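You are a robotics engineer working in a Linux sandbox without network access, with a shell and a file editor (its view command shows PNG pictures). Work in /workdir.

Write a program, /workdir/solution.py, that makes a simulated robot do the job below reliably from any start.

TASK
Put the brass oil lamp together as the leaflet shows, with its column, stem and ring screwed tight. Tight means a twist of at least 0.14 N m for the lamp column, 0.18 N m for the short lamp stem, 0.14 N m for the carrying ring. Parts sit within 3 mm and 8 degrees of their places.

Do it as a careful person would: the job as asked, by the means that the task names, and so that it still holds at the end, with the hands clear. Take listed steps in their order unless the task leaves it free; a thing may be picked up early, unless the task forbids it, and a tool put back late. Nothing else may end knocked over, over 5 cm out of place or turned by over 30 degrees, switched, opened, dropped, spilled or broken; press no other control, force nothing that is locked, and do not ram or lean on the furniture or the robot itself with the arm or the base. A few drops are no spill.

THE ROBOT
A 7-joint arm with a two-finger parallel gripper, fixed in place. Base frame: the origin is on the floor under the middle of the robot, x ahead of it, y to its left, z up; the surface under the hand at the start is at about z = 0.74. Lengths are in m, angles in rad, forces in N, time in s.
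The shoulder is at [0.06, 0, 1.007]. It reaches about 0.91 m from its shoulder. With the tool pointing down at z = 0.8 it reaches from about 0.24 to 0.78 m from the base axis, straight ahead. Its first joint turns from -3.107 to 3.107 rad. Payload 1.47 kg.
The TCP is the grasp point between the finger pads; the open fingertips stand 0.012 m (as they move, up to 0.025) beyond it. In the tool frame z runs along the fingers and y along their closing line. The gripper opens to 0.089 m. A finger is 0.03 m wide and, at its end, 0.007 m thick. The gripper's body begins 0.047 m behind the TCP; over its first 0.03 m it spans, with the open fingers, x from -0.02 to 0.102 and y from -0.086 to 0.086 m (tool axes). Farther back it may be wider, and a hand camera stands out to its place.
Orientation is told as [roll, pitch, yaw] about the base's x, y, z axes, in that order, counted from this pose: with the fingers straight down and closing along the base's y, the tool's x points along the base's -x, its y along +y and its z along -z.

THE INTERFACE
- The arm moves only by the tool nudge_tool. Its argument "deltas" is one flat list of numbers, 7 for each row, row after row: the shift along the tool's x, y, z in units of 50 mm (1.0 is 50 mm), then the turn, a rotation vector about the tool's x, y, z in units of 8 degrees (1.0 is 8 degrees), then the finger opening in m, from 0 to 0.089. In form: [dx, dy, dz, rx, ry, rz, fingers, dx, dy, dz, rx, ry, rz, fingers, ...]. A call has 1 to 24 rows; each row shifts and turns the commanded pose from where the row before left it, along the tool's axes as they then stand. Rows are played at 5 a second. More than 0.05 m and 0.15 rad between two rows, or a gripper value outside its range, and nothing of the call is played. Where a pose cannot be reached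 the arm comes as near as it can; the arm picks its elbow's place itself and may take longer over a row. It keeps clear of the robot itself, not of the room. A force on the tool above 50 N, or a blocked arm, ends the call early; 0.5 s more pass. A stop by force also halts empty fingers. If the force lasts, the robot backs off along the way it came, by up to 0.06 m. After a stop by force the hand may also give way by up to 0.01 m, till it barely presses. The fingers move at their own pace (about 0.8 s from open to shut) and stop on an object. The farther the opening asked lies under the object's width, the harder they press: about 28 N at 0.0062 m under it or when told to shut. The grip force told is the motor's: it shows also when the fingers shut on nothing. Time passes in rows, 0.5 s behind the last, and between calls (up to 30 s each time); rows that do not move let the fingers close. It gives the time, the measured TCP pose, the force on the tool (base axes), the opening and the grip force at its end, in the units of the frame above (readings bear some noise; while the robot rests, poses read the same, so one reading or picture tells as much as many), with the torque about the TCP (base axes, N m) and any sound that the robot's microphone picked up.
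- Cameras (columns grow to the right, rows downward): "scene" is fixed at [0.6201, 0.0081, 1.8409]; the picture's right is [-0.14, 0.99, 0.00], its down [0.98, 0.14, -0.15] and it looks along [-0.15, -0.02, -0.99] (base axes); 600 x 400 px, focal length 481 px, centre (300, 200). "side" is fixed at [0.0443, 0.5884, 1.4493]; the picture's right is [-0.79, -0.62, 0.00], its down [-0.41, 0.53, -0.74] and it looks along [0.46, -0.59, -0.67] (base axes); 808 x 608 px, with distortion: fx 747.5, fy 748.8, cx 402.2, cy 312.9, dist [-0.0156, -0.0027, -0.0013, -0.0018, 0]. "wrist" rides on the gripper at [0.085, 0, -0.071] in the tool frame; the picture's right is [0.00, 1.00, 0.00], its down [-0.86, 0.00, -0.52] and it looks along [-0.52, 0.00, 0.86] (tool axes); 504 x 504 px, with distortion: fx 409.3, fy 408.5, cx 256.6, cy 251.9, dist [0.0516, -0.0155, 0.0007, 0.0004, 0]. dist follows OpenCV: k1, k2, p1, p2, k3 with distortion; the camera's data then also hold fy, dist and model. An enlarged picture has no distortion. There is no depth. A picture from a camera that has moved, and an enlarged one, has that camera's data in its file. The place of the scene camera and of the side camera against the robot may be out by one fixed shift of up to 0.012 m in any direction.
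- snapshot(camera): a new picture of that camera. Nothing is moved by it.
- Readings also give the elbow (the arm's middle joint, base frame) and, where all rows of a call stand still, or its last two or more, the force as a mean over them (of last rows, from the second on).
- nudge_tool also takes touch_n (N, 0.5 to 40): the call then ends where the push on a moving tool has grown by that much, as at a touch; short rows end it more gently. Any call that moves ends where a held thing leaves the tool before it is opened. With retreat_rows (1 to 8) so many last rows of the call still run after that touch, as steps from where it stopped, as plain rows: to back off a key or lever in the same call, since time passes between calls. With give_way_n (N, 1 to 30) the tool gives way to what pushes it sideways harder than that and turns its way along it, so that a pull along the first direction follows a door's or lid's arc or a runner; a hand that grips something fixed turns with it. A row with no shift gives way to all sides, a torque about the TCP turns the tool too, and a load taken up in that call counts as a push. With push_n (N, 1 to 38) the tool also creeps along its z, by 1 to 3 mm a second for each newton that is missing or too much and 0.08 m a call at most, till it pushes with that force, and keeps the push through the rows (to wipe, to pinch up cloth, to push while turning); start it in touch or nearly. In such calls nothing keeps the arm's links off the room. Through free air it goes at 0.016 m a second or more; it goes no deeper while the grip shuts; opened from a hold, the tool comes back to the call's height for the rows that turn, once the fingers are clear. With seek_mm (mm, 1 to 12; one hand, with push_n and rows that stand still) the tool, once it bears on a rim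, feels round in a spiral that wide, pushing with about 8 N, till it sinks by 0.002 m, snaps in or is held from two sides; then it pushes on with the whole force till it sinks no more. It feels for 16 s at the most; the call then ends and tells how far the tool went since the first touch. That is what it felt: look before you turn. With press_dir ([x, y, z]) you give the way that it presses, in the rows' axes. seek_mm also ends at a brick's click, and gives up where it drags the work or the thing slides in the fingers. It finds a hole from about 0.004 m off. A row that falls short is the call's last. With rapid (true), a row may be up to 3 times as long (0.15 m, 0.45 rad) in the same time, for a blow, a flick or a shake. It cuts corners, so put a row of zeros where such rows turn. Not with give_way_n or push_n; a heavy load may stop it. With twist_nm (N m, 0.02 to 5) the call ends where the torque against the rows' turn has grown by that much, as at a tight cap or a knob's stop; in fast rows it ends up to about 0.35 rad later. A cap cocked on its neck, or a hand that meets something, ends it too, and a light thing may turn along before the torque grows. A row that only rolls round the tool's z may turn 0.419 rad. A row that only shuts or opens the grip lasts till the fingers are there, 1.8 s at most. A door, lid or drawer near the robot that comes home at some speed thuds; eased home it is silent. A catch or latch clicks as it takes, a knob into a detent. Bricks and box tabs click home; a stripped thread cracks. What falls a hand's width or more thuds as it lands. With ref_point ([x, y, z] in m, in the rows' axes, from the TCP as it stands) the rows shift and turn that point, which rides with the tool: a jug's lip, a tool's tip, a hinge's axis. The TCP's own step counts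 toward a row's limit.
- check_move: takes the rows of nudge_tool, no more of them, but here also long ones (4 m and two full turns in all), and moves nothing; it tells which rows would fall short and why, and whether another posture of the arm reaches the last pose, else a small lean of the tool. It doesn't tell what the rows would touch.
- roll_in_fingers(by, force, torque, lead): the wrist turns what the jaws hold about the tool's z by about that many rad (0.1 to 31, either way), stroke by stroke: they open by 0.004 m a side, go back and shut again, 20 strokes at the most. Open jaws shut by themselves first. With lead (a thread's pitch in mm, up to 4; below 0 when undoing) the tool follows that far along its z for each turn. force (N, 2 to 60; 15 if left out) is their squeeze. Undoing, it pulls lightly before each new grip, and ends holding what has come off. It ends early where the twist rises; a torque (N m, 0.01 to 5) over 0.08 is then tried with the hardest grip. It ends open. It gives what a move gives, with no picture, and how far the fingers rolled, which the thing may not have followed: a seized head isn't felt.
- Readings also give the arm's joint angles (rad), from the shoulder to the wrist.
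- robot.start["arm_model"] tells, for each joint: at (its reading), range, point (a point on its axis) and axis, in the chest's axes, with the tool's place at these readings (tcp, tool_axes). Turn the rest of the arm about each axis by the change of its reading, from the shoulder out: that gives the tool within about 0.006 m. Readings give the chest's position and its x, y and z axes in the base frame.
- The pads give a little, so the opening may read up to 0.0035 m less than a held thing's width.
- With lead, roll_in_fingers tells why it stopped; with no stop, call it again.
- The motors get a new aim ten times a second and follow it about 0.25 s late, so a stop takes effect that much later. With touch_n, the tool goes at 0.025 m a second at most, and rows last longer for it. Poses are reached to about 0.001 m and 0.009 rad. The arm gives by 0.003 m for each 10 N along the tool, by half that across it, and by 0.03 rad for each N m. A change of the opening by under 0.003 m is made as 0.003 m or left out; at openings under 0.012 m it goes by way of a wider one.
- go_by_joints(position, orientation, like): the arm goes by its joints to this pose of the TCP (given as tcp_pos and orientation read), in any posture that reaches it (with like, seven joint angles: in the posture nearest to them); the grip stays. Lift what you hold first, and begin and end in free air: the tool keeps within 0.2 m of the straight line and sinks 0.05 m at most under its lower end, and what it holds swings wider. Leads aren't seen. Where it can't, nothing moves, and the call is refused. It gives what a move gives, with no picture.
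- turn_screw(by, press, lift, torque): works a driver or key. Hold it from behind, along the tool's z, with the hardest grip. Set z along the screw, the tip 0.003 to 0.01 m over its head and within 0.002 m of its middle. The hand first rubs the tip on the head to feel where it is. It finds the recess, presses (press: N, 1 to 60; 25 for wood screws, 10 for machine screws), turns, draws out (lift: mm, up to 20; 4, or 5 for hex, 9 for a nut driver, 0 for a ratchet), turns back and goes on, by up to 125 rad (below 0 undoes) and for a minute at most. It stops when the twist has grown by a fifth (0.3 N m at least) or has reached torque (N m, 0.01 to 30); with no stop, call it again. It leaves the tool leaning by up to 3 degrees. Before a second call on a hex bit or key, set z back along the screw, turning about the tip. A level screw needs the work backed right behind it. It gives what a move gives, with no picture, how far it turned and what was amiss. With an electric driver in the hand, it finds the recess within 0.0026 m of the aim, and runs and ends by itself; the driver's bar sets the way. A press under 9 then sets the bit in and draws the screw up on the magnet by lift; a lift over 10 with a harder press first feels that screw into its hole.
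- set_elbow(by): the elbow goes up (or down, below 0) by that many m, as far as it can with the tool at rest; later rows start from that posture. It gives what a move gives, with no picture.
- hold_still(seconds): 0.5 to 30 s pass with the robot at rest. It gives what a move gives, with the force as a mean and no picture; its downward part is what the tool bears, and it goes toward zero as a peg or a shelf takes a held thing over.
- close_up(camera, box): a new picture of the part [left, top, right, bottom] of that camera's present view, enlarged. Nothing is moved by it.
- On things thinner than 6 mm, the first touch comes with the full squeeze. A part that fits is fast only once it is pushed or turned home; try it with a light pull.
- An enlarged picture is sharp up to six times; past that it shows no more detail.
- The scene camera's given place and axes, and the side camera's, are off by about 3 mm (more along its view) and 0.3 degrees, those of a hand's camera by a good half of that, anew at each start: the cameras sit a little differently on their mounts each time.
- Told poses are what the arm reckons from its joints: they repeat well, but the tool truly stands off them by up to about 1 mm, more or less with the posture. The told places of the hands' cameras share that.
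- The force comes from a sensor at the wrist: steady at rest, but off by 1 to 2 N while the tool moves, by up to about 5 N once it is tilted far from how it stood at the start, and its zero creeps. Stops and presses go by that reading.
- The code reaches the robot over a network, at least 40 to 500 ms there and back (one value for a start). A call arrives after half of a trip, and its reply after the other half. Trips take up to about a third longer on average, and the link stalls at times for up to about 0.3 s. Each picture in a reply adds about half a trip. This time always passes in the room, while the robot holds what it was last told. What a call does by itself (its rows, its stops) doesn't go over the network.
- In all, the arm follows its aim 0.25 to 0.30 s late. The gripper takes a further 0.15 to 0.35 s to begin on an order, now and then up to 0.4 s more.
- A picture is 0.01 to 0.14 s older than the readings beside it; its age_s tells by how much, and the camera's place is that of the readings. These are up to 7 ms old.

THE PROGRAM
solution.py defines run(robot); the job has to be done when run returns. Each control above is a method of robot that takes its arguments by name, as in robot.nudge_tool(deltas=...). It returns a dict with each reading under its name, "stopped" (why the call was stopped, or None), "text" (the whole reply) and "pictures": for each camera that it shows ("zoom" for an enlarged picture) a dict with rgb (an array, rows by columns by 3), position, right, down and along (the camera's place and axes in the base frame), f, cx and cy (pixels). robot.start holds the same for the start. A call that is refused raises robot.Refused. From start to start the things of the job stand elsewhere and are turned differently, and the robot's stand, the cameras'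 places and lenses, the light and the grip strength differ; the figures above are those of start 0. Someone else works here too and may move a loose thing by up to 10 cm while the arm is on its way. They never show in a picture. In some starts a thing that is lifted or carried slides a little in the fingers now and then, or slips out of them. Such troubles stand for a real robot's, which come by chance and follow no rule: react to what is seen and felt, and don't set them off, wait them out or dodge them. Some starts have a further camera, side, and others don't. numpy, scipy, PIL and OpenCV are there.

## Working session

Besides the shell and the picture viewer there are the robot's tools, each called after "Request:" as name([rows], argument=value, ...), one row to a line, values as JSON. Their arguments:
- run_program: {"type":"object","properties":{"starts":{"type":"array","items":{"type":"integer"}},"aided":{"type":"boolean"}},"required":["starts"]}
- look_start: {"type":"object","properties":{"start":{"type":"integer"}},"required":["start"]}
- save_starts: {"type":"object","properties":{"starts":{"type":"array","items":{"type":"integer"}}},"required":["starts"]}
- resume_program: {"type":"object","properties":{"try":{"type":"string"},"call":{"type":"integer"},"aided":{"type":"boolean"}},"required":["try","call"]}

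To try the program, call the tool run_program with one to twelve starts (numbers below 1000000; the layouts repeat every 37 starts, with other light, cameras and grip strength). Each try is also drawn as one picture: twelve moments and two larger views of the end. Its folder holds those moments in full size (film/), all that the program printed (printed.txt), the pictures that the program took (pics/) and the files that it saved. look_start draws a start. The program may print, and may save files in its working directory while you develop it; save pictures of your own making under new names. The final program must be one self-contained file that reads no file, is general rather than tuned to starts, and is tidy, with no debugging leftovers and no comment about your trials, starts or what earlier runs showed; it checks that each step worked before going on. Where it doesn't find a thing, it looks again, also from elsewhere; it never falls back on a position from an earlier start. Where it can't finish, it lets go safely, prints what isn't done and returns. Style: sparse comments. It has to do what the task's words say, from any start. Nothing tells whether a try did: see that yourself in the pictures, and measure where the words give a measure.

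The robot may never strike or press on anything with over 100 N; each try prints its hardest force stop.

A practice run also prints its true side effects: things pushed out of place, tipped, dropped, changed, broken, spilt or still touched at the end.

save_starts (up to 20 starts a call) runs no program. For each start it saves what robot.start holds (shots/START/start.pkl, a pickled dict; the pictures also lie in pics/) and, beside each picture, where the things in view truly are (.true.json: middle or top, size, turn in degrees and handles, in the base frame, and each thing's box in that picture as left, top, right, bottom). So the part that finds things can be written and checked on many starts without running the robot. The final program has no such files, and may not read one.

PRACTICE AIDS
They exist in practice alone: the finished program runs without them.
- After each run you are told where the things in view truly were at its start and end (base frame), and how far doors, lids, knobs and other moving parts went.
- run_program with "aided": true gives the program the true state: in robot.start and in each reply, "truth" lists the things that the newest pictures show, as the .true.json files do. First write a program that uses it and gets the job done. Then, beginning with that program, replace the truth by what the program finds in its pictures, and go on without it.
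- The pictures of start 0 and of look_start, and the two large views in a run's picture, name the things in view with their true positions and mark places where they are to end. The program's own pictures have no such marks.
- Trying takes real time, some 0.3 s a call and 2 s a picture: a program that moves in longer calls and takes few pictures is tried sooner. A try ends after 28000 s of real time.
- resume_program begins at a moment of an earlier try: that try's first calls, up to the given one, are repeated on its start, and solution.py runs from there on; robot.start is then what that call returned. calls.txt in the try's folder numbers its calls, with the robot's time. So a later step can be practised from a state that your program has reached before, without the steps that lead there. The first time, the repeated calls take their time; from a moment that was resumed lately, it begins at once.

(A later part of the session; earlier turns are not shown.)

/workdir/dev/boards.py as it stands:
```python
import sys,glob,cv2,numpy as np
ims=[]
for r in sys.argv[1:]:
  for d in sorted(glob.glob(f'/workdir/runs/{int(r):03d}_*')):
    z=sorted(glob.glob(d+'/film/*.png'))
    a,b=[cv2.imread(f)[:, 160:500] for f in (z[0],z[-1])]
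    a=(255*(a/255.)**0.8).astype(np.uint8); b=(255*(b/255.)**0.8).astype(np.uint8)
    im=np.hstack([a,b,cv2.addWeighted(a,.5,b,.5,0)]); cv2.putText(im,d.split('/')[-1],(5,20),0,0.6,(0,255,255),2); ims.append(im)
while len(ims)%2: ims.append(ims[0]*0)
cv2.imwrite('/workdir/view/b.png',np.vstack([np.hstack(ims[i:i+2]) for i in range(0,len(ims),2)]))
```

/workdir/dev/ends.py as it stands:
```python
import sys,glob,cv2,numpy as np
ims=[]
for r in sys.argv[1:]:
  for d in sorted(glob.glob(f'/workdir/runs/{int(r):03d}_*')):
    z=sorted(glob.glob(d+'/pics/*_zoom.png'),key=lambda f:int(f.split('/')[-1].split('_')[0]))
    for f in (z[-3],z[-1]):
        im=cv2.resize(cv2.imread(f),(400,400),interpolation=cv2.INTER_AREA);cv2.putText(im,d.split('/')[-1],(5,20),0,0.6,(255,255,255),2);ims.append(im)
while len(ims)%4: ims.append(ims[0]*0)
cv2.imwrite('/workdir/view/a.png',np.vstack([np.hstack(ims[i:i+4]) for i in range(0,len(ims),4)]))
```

Request:
run_program(starts=[400,375,392,393,371,382,399,373,378,387])

```text
start 400: the program ran to its end; ended at 921 s after 564 calls; force stops 0; side effects: none; picture: runs/080_start400/film.png
truly, at the start (base frame, m): lamp foot middle [0.63, 0.282, 0.762], turned 54.0 degrees; four-beaked oil font middle [0.49, 0.075, 0.758], turned -121.0 degrees; wick holder middle [0.539, 0.371, 0.758], turned -130.0 degrees; wick holder middle [0.49, 0.307, 0.758], turned 25.0 degrees; wick holder middle [0.439, 0.268, 0.758], turned -148.0 degrees; wick holder middle [0.516, 0.526, 0.758], turned 107.0 degrees; font lid middle [0.266, 0.388, 0.75], turned 125.0 degrees; lamp shade middle [0.637, -0.015, 0.793], turned -25.0 degrees; lamp shade middle [0.718, -0.054, 0.793], turned -25.0 degrees; lamp column middle [0.881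, 0.16, 0.76], turned -16.0 degrees; short lamp stem middle [0.927, 0.052, 0.765], turned -106.0 degrees; carrying ring middle [0.766, 0.127, 0.752], turned -147.0 degrees; shade block middle [0.678, -0.035, 0.751], turned -25.0 degrees
truly, at the end (base frame, m): lamp foot middle [0.607, 0.243, 0.762], turned 54.0 degrees; four-beaked oil font middle [0.608, 0.244, 0.85], turned -109.0 degrees; wick holder middle [0.641, 0.174, 0.875], turned -158.0 degrees; wick holder middle [0.573, 0.315, 0.875], turned 16.0 degrees; wick holder middle [0.537, 0.21, 0.875], turned -158.0 degrees; wick holder middle [0.678, 0.278, 0.875], turned 138.0 degrees; font lid middle [0.608, 0.243, 0.876], turned 78.0 degrees; lamp shade middle [0.585, 0.181, 0.9], turned -19.0 degrees; lamp shade middle [0.63, 0.306, 0.9], turned 161.0 degrees; lamp column middle [0.607, 0.243, 0.835], turned -46.0 degrees; short lamp stem middle [0.607, 0.243, 0.917], turned 97.0 degrees; carrying ring middle [0.607, 0.243, 0.969], turned 171.0 degrees; shade block middle [0.678, -0.035, 0.751], turned -25.0 degrees
The column is tight at 0.24 N m.
The stem is tight at 0.35 N m.
The ring is tight at 0.29 N m.

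start 375: the program ran to its end; ended at 815 s after 564 calls; force stops 0; side effects: none; picture: runs/080_start375/film.png
truly, at the start (base frame, m): lamp foot middle [0.636, 0.379, 0.762], turned -94.0 degrees; four-beaked oil font middle [0.374, 0.436, 0.758], turned -20.0 degrees; wick holder middle [0.586, 0.522, 0.758], turned 116.0 degrees; wick holder middle [0.415, 0.278, 0.758], turned -28.0 degrees; wick holder middle [0.262, 0.493, 0.758], turned -6.0 degrees; wick holder middle [0.531, 0.293, 0.758], turned 125.0 degrees; font lid middle [0.195, 0.611, 0.75], turned 130.0 degrees; lamp shade middle [0.686, 0.117, 0.793], turned -50.0 degrees; lamp shade middle [0.744, 0.048, 0.793], turned -50.0 degrees; lamp column middle [0.627, 0.164, 0.756], turned -95.0 degrees; short lamp stem middle [0.813, -0.02, 0.754], turned -175.0 degrees; carrying ring middle [0.594, 0.086, 0.748], turned 91.0 degrees; wick block middle [0.467, 0.58, 0.749], turned -45.0 degrees
truly, at the end (base frame, m): lamp foot middle [0.558, 0.336, 0.762], turned -94.0 degrees; four-beaked oil font middle [0.557, 0.336, 0.85], turned -37.0 degrees; wick holder middle [0.635, 0.347, 0.875], turned -140.0 degrees; wick holder middle [0.569, 0.258, 0.875], turned -46.0 degrees; wick holder middle [0.547, 0.413, 0.875], turned 17.0 degrees; wick holder middle [0.481, 0.324, 0.875], turned 166.0 degrees; font lid middle [0.558, 0.336, 0.876], turned 78.0 degrees; lamp shade middle [0.611, 0.296, 0.9], turned 53.0 degrees; lamp shade middle [0.505, 0.376, 0.9], turned -127.0 degrees; lamp column middle [0.558, 0.336, 0.835], turned -110.0 degrees; short lamp stem middle [0.558, 0.336, 0.917], turned -88.0 degrees; carrying ring middle [0.558, 0.336, 0.969], turned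 22.0 degrees; shade block middle [0.714, 0.082, 0.751], turned -49.0 degrees
The column is tight at 0.24 N m.
The stem is tight at 0.32 N m.
The ring is tight at 0.31 N m.

start 392: the program ran to its end; ended at 893 s after 525 calls; force stops 0; side effects: none; picture: runs/080_start392/film.png
truly, at the start (base frame, m): lamp foot middle [0.357, -0.158, 0.762], turned -14.0 degrees; four-beaked oil font middle [0.319, 0.034, 0.758], turned -96.0 degrees; wick holder middle [0.604, 0.006, 0.758], turned 125.0 degrees; wick holder middle [0.607, -0.031, 0.758], turned 83.0 degrees; wick holder middle [0.413, 0.149, 0.758], turned -41.0 degrees; wick holder middle [0.492, -0.16, 0.758], turned 39.0 degrees; font lid middle [0.464, 0.298, 0.75], turned 60.0 degrees; lamp shade middle [0.379, -0.38, 0.793], turned -97.0 degrees; lamp shade middle [0.368, -0.469, 0.793], turned -97.0 degrees; lamp column middle [0.552, -0.407, 0.756], turned 4.0 degrees; short lamp stem middle [0.369, -0.301, 0.753], turned -133.0 degrees; carrying ring middle [0.492, -0.502, 0.755], turned 98.0 degrees; wick block middle [0.54, 0.08, 0.749], turned -90.0 degrees
truly, at the end (base frame, m): lamp foot middle [0.357, -0.158, 0.762], turned -15.0 degrees; four-beaked oil font middle [0.357, -0.158, 0.85], turned -128.0 degrees; wick holder middle [0.347, -0.08, 0.875], turned 97.0 degrees; wick holder middle [0.28, -0.168, 0.875], turned -4.0 degrees; wick holder middle [0.367, -0.235, 0.875], turned -149.0 degrees; wick holder middle [0.435, -0.148, 0.875], turned 30.0 degrees; font lid middle [0.358, -0.158, 0.876], turned -10.0 degrees; lamp shade middle [0.398, -0.106, 0.9], turned -38.0 degrees; lamp shade middle [0.316, -0.21, 0.9], turned 143.0 degrees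; lamp column middle [0.357, -0.158, 0.835], turned -6.0 degrees; short lamp stem middle [0.357, -0.158, 0.917], turned -72.0 degrees; carrying ring middle [0.357, -0.158, 0.969], turned -174.0 degrees; shade block middle [0.374, -0.424, 0.751], turned -97.0 degrees
The column is tight at 0.22 N m.
Setback: the font has shifted in the fingers.
The stem is tight at 0.28 N m.
The ring is tight at 0.31 N m.
Setback: the shade has shifted in the fingers.

start 393: the program ran to its end; ended at 934 s after 552 calls; force stops 0; side effects: none; picture: runs/080_start393/film.png
truly, at the start (base frame, m): lamp foot middle [0.536, 0.169, 0.762], turned 105.0 degrees; four-beaked oil font middle [0.318, 0.33, 0.758], turned -56.0 degrees; wick holder middle [0.221, 0.383, 0.758], turned 51.0 degrees; wick holder middle [0.49, 0.501, 0.758], turned -24.0 degrees; wick holder middle [0.368, 0.118, 0.758], turned 170.0 degrees; wick holder middle [0.575, 0.313, 0.758], turned -135.0 degrees; font lid middle [0.254, 0.468, 0.75], turned 142.0 degrees; lamp shade middle [0.687, 0.01, 0.793], turned -47.0 degrees; lamp shade middle [0.748, -0.056, 0.793], turned -47.0 degrees; lamp column middle [0.725, -0.136, 0.756], turned -107.0 degrees; short lamp stem middle [0.592, -0.028, 0.753], turned -134.0 degrees; carrying ring middle [0.908, 0.065, 0.748], turned 159.0 degrees; wick block middle [0.396, 0.509, 0.749], turned -45.0 degrees; leaflet middle [0.817, 0.424, 0.873], turned -51.0 degrees
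truly, at the end (base frame, m): lamp foot middle [0.537, 0.17, 0.762], turned 105.0 degrees; four-beaked oil font middle [0.537, 0.17, 0.85], turned -59.0 degrees; wick holder middle [0.519, 0.094, 0.875], turned -7.0 degrees; wick holder middle [0.613, 0.15, 0.875], turned -44.0 degrees; wick holder middle [0.462, 0.189, 0.875], turned -89.0 degrees; wick holder middle [0.557, 0.245, 0.875], turned -134.0 degrees; font lid middle [0.537, 0.169, 0.876], turned 83.0 degrees; lamp shade middle [0.504, 0.227, 0.9], turned 31.0 degrees; lamp shade middle [0.571, 0.113, 0.9], turned -149.0 degrees; lamp column middle [0.537, 0.17, 0.835], turned 86.0 degrees; short lamp stem middle [0.537, 0.17, 0.917], turned -111.0 degrees; carrying ring middle [0.537, 0.17, 0.969], turned 28.0 degrees; shade block middle [0.718, -0.023, 0.751], turned -47.0 degrees
The column is tight at 0.23 N m.
The stem is tight at 0.33 N m.
The ring is tight at 0.34 N m.

start 371: the program ran to its end; ended at 730 s after 520 calls; force stops 0; side effects: none; picture: runs/080_start371/film.png
truly, at the start (base frame, m): lamp foot middle [0.474, -0.226, 0.762], turned -145.0 degrees; four-beaked oil font middle [0.306, -0.029, 0.758], turned 178.0 degrees; wick holder middle [0.587, -0.083, 0.758], turned 164.0 degrees; wick holder middle [0.464, -0.07, 0.758], turned -159.0 degrees; wick holder middle [0.438, 0.337, 0.758], turned 20.0 degrees; wick holder middle [0.742, 0.181, 0.758], turned -61.0 degrees; font lid middle [0.378, 0.122, 0.75], turned -19.0 degrees; lamp shade middle [0.276, -0.304, 0.793], turned -76.0 degrees; lamp shade middle [0.297, -0.391, 0.793], turned -76.0 degrees; lamp column middle [0.496, -0.393, 0.757], turned -137.0 degrees; short lamp stem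 middle [0.553, -0.571, 0.765], turned 96.0 degrees; carrying ring middle [0.589, -0.402, 0.755], turned 76.0 degrees; wick block middle [0.54, 0.13, 0.749], turned -90.0 degrees
truly, at the end (base frame, m): lamp foot middle [0.474, -0.226, 0.762], turned -145.0 degrees; four-beaked oil font middle [0.474, -0.226, 0.85], turned -110.0 degrees; wick holder middle [0.441, -0.155, 0.875], turned 153.0 degrees; wick holder middle [0.403, -0.258, 0.875], turned 168.0 degrees; wick holder middle [0.545, -0.194, 0.875], turned -12.0 degrees; wick holder middle [0.507, -0.297, 0.875], turned -112.0 degrees; font lid middle [0.474, -0.226, 0.876], turned -70.0 degrees; lamp shade middle [0.451, -0.288, 0.9], turned -21.0 degrees; lamp shade middle [0.496, -0.165, 0.9], turned 160.0 degrees; lamp column middle [0.474, -0.226, 0.835], turned -75.0 degrees; short lamp stem middle [0.474, -0.226, 0.917], turned -101.0 degrees; carrying ring middle [0.474, -0.226, 0.969], turned -40.0 degrees; shade block middle [0.286, -0.347, 0.751], turned -76.0 degrees; peg board middle [0.542, -0.475, 0.751], turned -92.0 degrees
The column is tight at 0.24 N m.
The stem is tight at 0.29 N m.
The ring is tight at 0.33 N m.

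start 382: the program ran to its end; ended at 867 s after 552 calls; force stops 0; side effects: none; picture: runs/080_start382/film.png
truly, at the start (base frame, m): lamp foot middle [0.559, -0.026, 0.762], turned 93.0 degrees; four-beaked oil font middle [0.35, 0.085, 0.758], turned 158.0 degrees; wick holder middle [0.405, -0.16, 0.758], turned 63.0 degrees; wick holder middle [0.681, 0.273, 0.758], turned 35.0 degrees; wick holder middle [0.441, -0.073, 0.758], turned -175.0 degrees; wick holder middle [0.479, 0.162, 0.758], turned -165.0 degrees; font lid middle [0.406, 0.341, 0.75], turned 103.0 degrees; lamp shade middle [0.29, -0.319, 0.793], turned -85.0 degrees; lamp shade middle [0.298, -0.408, 0.793], turned -85.0 degrees; lamp column middle [0.569, -0.25, 0.756], turned -168.0 degrees; short lamp stem middle [0.475, -0.251, 0.754], turned -29.0 degrees; carrying ring middle [0.541, -0.519, 0.748], turned 168.0 degrees; wick block middle [0.54, 0.18, 0.749], turned -90.0 degrees
truly, at the end (base frame, m): lamp foot middle [0.557, -0.024, 0.762], turned 92.0 degrees; four-beaked oil font middle [0.557, -0.024, 0.85], turned 69.0 degrees; wick holder middle [0.486, -0.056, 0.875], turned 70.0 degrees; wick holder middle [0.629, 0.008, 0.875], turned 33.0 degrees; wick holder middle [0.589, -0.096, 0.875], turned -167.0 degrees; wick holder middle [0.526, 0.047, 0.875], turned -176.0 degrees; font lid middle [0.557, -0.024, 0.876], turned 62.0 degrees; lamp shade middle [0.534, -0.086, 0.9], turned -21.0 degrees; lamp shade middle [0.581, 0.038, 0.9], turned 159.0 degrees; lamp column middle [0.557, -0.024, 0.835], turned 108.0 degrees; short lamp stem middle [0.557, -0.024, 0.917], turned 53.0 degrees; carrying ring middle [0.557, -0.024, 0.969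], turned 171.0 degrees; leaflet middle [0.773, -0.012, 0.873], turned -90.0 degrees; wick block middle [0.54, 0.18, 0.749], turned -90.0 degrees
Setback: the column cannot be made out.
The column is tight at 0.24 N m.
The stem is tight at 0.32 N m.
The ring is tight at 0.29 N m.

start 399: the program ran to its end; ended at 843 s after 522 calls; force stops 0; side effects: none; picture: runs/080_start399/film.png
truly, at the start (base frame, m): lamp foot middle [0.499, 0.203, 0.762], turned -12.0 degrees; four-beaked oil font middle [0.343, 0.425, 0.758], turned -43.0 degrees; wick holder middle [0.494, 0.49, 0.758], turned -45.0 degrees; wick holder middle [0.403, 0.306, 0.758], turned 94.0 degrees; wick holder middle [0.459, 0.383, 0.758], turned 64.0 degrees; wick holder middle [0.515, 0.684, 0.758], turned -90.0 degrees; font lid middle [0.127, 0.513, 0.75], turned -32.0 degrees; lamp shade middle [0.654, 0.094, 0.793], turned -42.0 degrees; lamp shade middle [0.721, 0.033, 0.793], turned -42.0 degrees; lamp column middle [0.611, 0.42, 0.756], turned 125.0 degrees; short lamp stem middle [0.674, 0.391, 0.754], turned 159.0 degrees; carrying ring middle [0.61, -0.018, 0.748], turned 1.0 degrees; shade block middle [0.688, 0.063, 0.751], turned -42.0 degrees
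truly, at the end (base frame, m): lamp foot middle [0.499, 0.203, 0.762], turned -12.0 degrees; four-beaked oil font middle [0.499, 0.204, 0.85], turned -68.0 degrees; wick holder middle [0.53, 0.275, 0.875], turned -53.0 degrees; wick holder middle [0.469, 0.132, 0.875], turned 65.0 degrees; wick holder middle [0.571, 0.173, 0.875], turned 35.0 degrees; wick holder middle [0.427, 0.234, 0.875], turned 121.0 degrees; font lid middle [0.499, 0.203, 0.876], turned -107.0 degrees; lamp shade middle [0.475, 0.265, 0.9], turned 22.0 degrees; lamp shade middle [0.524, 0.143, 0.9], turned -158.0 degrees; lamp column middle [0.499, 0.203, 0.835], turned -51.0 degrees; short lamp stem middle [0.499, 0.203, 0.917], turned -91.0 degrees; carrying ring middle [0.499, 0.203, 0.969], turned 22.0 degrees; shade block middle [0.687, 0.063, 0.751], turned -43.0 degrees
The column is tight at 0.23 N m.
Setback: the font is not where it was.
The stem is tight at 0.37 N m.
The ring is tight at 0.43 N m.

start 373: the program ran to its end; ended at 924 s after 653 calls; force stops 0; side effects: none; picture: runs/080_start373/film.png
truly, at the start (base frame, m): lamp foot middle [0.54, 0.274, 0.762], turned 141.0 degrees; four-beaked oil font middle [0.33, 0.39, 0.758], turned -51.0 degrees; wick holder middle [0.597, 0.426, 0.758], turned 101.0 degrees; wick holder middle [0.313, 0.544, 0.758], turned 104.0 degrees; wick holder middle [0.436, 0.581, 0.747], turned -46.0 degrees; wick holder middle [0.643, 0.569, 0.758], turned -129.0 degrees; font lid middle [0.191, 0.69, 0.75], turned 148.0 degrees; lamp shade middle [0.654, 0.121, 0.793], turned -46.0 degrees; lamp shade middle [0.717, 0.056, 0.793], turned -46.0 degrees; lamp column middle [0.756, 0.243, 0.757], turned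 -91.0 degrees; short lamp stem middle [0.674, 0.382, 0.754], turned 90.0 degrees; carrying ring middle [0.836, 0.278, 0.75], turned 42.0 degrees; shade block middle [0.686, 0.089, 0.751], turned -46.0 degrees
truly, at the end (base frame, m): lamp foot middle [0.54, 0.274, 0.762], turned 141.0 degrees; four-beaked oil font middle [0.54, 0.275, 0.85], turned -143.0 degrees; wick holder middle [0.552, 0.353, 0.875], turned 98.0 degrees; wick holder middle [0.463, 0.287, 0.875], turned 81.0 degrees; wick holder middle [0.528, 0.197, 0.875], turned -158.0 degrees; wick holder middle [0.617, 0.263, 0.875], turned 135.0 degrees; font lid middle [0.54, 0.274, 0.876], turned 89.0 degrees; lamp shade middle [0.593, 0.314, 0.9], turned 126.0 degrees; lamp shade middle [0.487, 0.236, 0.9], turned 127.0 degrees; lamp column middle [0.54, 0.274, 0.835], turned -8.0 degrees; short lamp stem middle [0.54, 0.274, 0.917], turned 66.0 degrees; carrying ring middle [0.54, 0.274, 0.969], turned 36.0 degrees; shade block middle [0.685, 0.089, 0.751], turned -46.0 degrees
The column is tight at 0.23 N m.
Setback: the fingers missed the lid.
Setback: the stem slipped out of the fingers.
The stem is tight at 0.32 N m.
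The ring is tight at 0.33 N m.
Setback: the wick holder is not where it was.
Setback: the shade has shifted in the fingers.

start 378: the program ran to its end; ended at 829 s after 493 calls; force stops 0; side effects: none; picture: runs/080_start378/film.png
truly, at the start (base frame, m): lamp foot middle [0.518, -0.218, 0.762], turned 67.0 degrees; four-beaked oil font middle [0.456, 0.018, 0.758], turned 53.0 degrees; wick holder middle [0.644, -0.119, 0.758], turned -47.0 degrees; wick holder middle [0.651, 0.197, 0.758], turned 147.0 degrees; wick holder middle [0.586, -0.02, 0.758], turned -84.0 degrees; wick holder middle [0.643, 0.242, 0.758], turned -128.0 degrees; font lid middle [0.566, 0.366, 0.75], turned 76.0 degrees; lamp shade middle [0.396, -0.378, 0.793], turned -77.0 degrees; lamp shade middle [0.417, -0.466, 0.793], turned -77.0 degrees; lamp column middle [0.695, -0.043, 0.756], turned 107.0 degrees; short lamp stem middle [0.36, -0.226, 0.753], turned -156.0 degrees; carrying ring middle [0.673, -0.341, 0.748], turned -169.0 degrees
truly, at the end (base frame, m): lamp foot middle [0.518, -0.218, 0.762], turned 67.0 degrees; four-beaked oil font middle [0.518, -0.218, 0.85], turned 83.0 degrees; wick holder middle [0.566, -0.279, 0.875], turned -64.0 degrees; wick holder middle [0.47, -0.157, 0.875], turned 110.0 degrees; wick holder middle [0.579, -0.17, 0.875], turned -102.0 degrees; wick holder middle [0.457, -0.266, 0.875], turned -166.0 degrees; font lid middle [0.518, -0.218, 0.876], turned 16.0 degrees; lamp shade middle [0.525, -0.153, 0.9], turned -7.0 degrees; lamp shade middle [0.511, -0.283, 0.9], turned 173.0 degrees; lamp column middle [0.518, -0.218, 0.835], turned 124.0 degrees; short lamp stem middle [0.518, -0.218,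 0.917], turned -158.0 degrees; carrying ring middle [0.518, -0.218, 0.969], turned 164.0 degrees; shade block middle [0.406, -0.422, 0.751], turned -77.0 degrees; peg board middle [0.56, -0.45, 0.751], turned -90.0 degrees
The column is tight at 0.24 N m.
The stem is tight at 0.32 N m.
The ring is tight at 0.45 N m.

start 387: the program ran to its end; ended at 797 s after 518 calls; force stops 0; side effects: none; picture: runs/080_start387/film.png
truly, at the start (base frame, m): lamp foot middle [0.471, -0.276, 0.762], turned -121.0 degrees; four-beaked oil font middle [0.436, -0.087, 0.758], turned -179.0 degrees; wick holder middle [0.413, 0.033, 0.758], turned -68.0 degrees; wick holder middle [0.743, 0.047, 0.758], turned -151.0 degrees; wick holder middle [0.64, -0.091, 0.758], turned -153.0 degrees; wick holder middle [0.681, -0.265, 0.758], turned 61.0 degrees; font lid middle [0.42, 0.158, 0.75], turned -95.0 degrees; lamp shade middle [0.328, -0.434, 0.793], turned -63.0 degrees; lamp shade middle [0.369, -0.514, 0.793], turned -63.0 degrees; lamp column middle [0.526, -0.473, 0.757], turned -81.0 degrees; short lamp stem middle [0.568, -0.438, 0.754], turned -101.0 degrees; carrying ring middle [0.654, -0.385, 0.748], turned -14.0 degrees; wick block middle [0.59, 0.03, 0.749], turned -90.0 degrees; shade block middle [0.349, -0.474, 0.751], turned -63.0 degrees; leaflet middle [0.827, -0.238, 0.873], turned -91.0 degrees
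truly, at the end (base frame, m): lamp foot middle [0.471, -0.276, 0.762], turned -121.0 degrees; four-beaked oil font middle [0.471, -0.275, 0.85], turned -131.0 degrees; wick holder middle [0.465, -0.197, 0.875], turned -101.0 degrees; wick holder middle [0.393, -0.28, 0.875], turned 159.0 degrees; wick holder middle [0.549, -0.269, 0.875], turned 156.0 degrees; wick holder middle [0.477, -0.353, 0.875], turned 49.0 degrees; font lid middle [0.471, -0.276, 0.876], turned -165.0 degrees; lamp shade middle [0.514, -0.225, 0.9], turned -41.0 degrees; lamp shade middle [0.428, -0.326, 0.9], turned 139.0 degrees; lamp column middle [0.471, -0.276, 0.835], turned 60.0 degrees; short lamp stem middle [0.471, -0.276, 0.917], turned 163.0 degrees; carrying ring middle [0.471, -0.276, 0.969], turned -50.0 degrees; shade block middle [0.349, -0.473, 0.751], turned -63.0 degrees
The column is tight at 0.23 N m.
Setback: the stem slipped out of the fingers.
The stem is tight at 0.30 N m.
The ring is tight at 0.39 N m.
Setback: the shade has shifted in the fingers.
```

```bash
cd /workdir && python3 dev/ends.py 80 && python3 dev/boards.py 80 && python3 -c "
import cv2
for f,s in (('a',0.8),('b',0.8)):
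    im=cv2.imread(f'view/{f}.png'); cv2.imwrite(f'view/{f}.png',cv2.resize(im,None,fx=s,fy=s,interpolation=cv2.INTER_AREA))"
```

```text
(no output)
```

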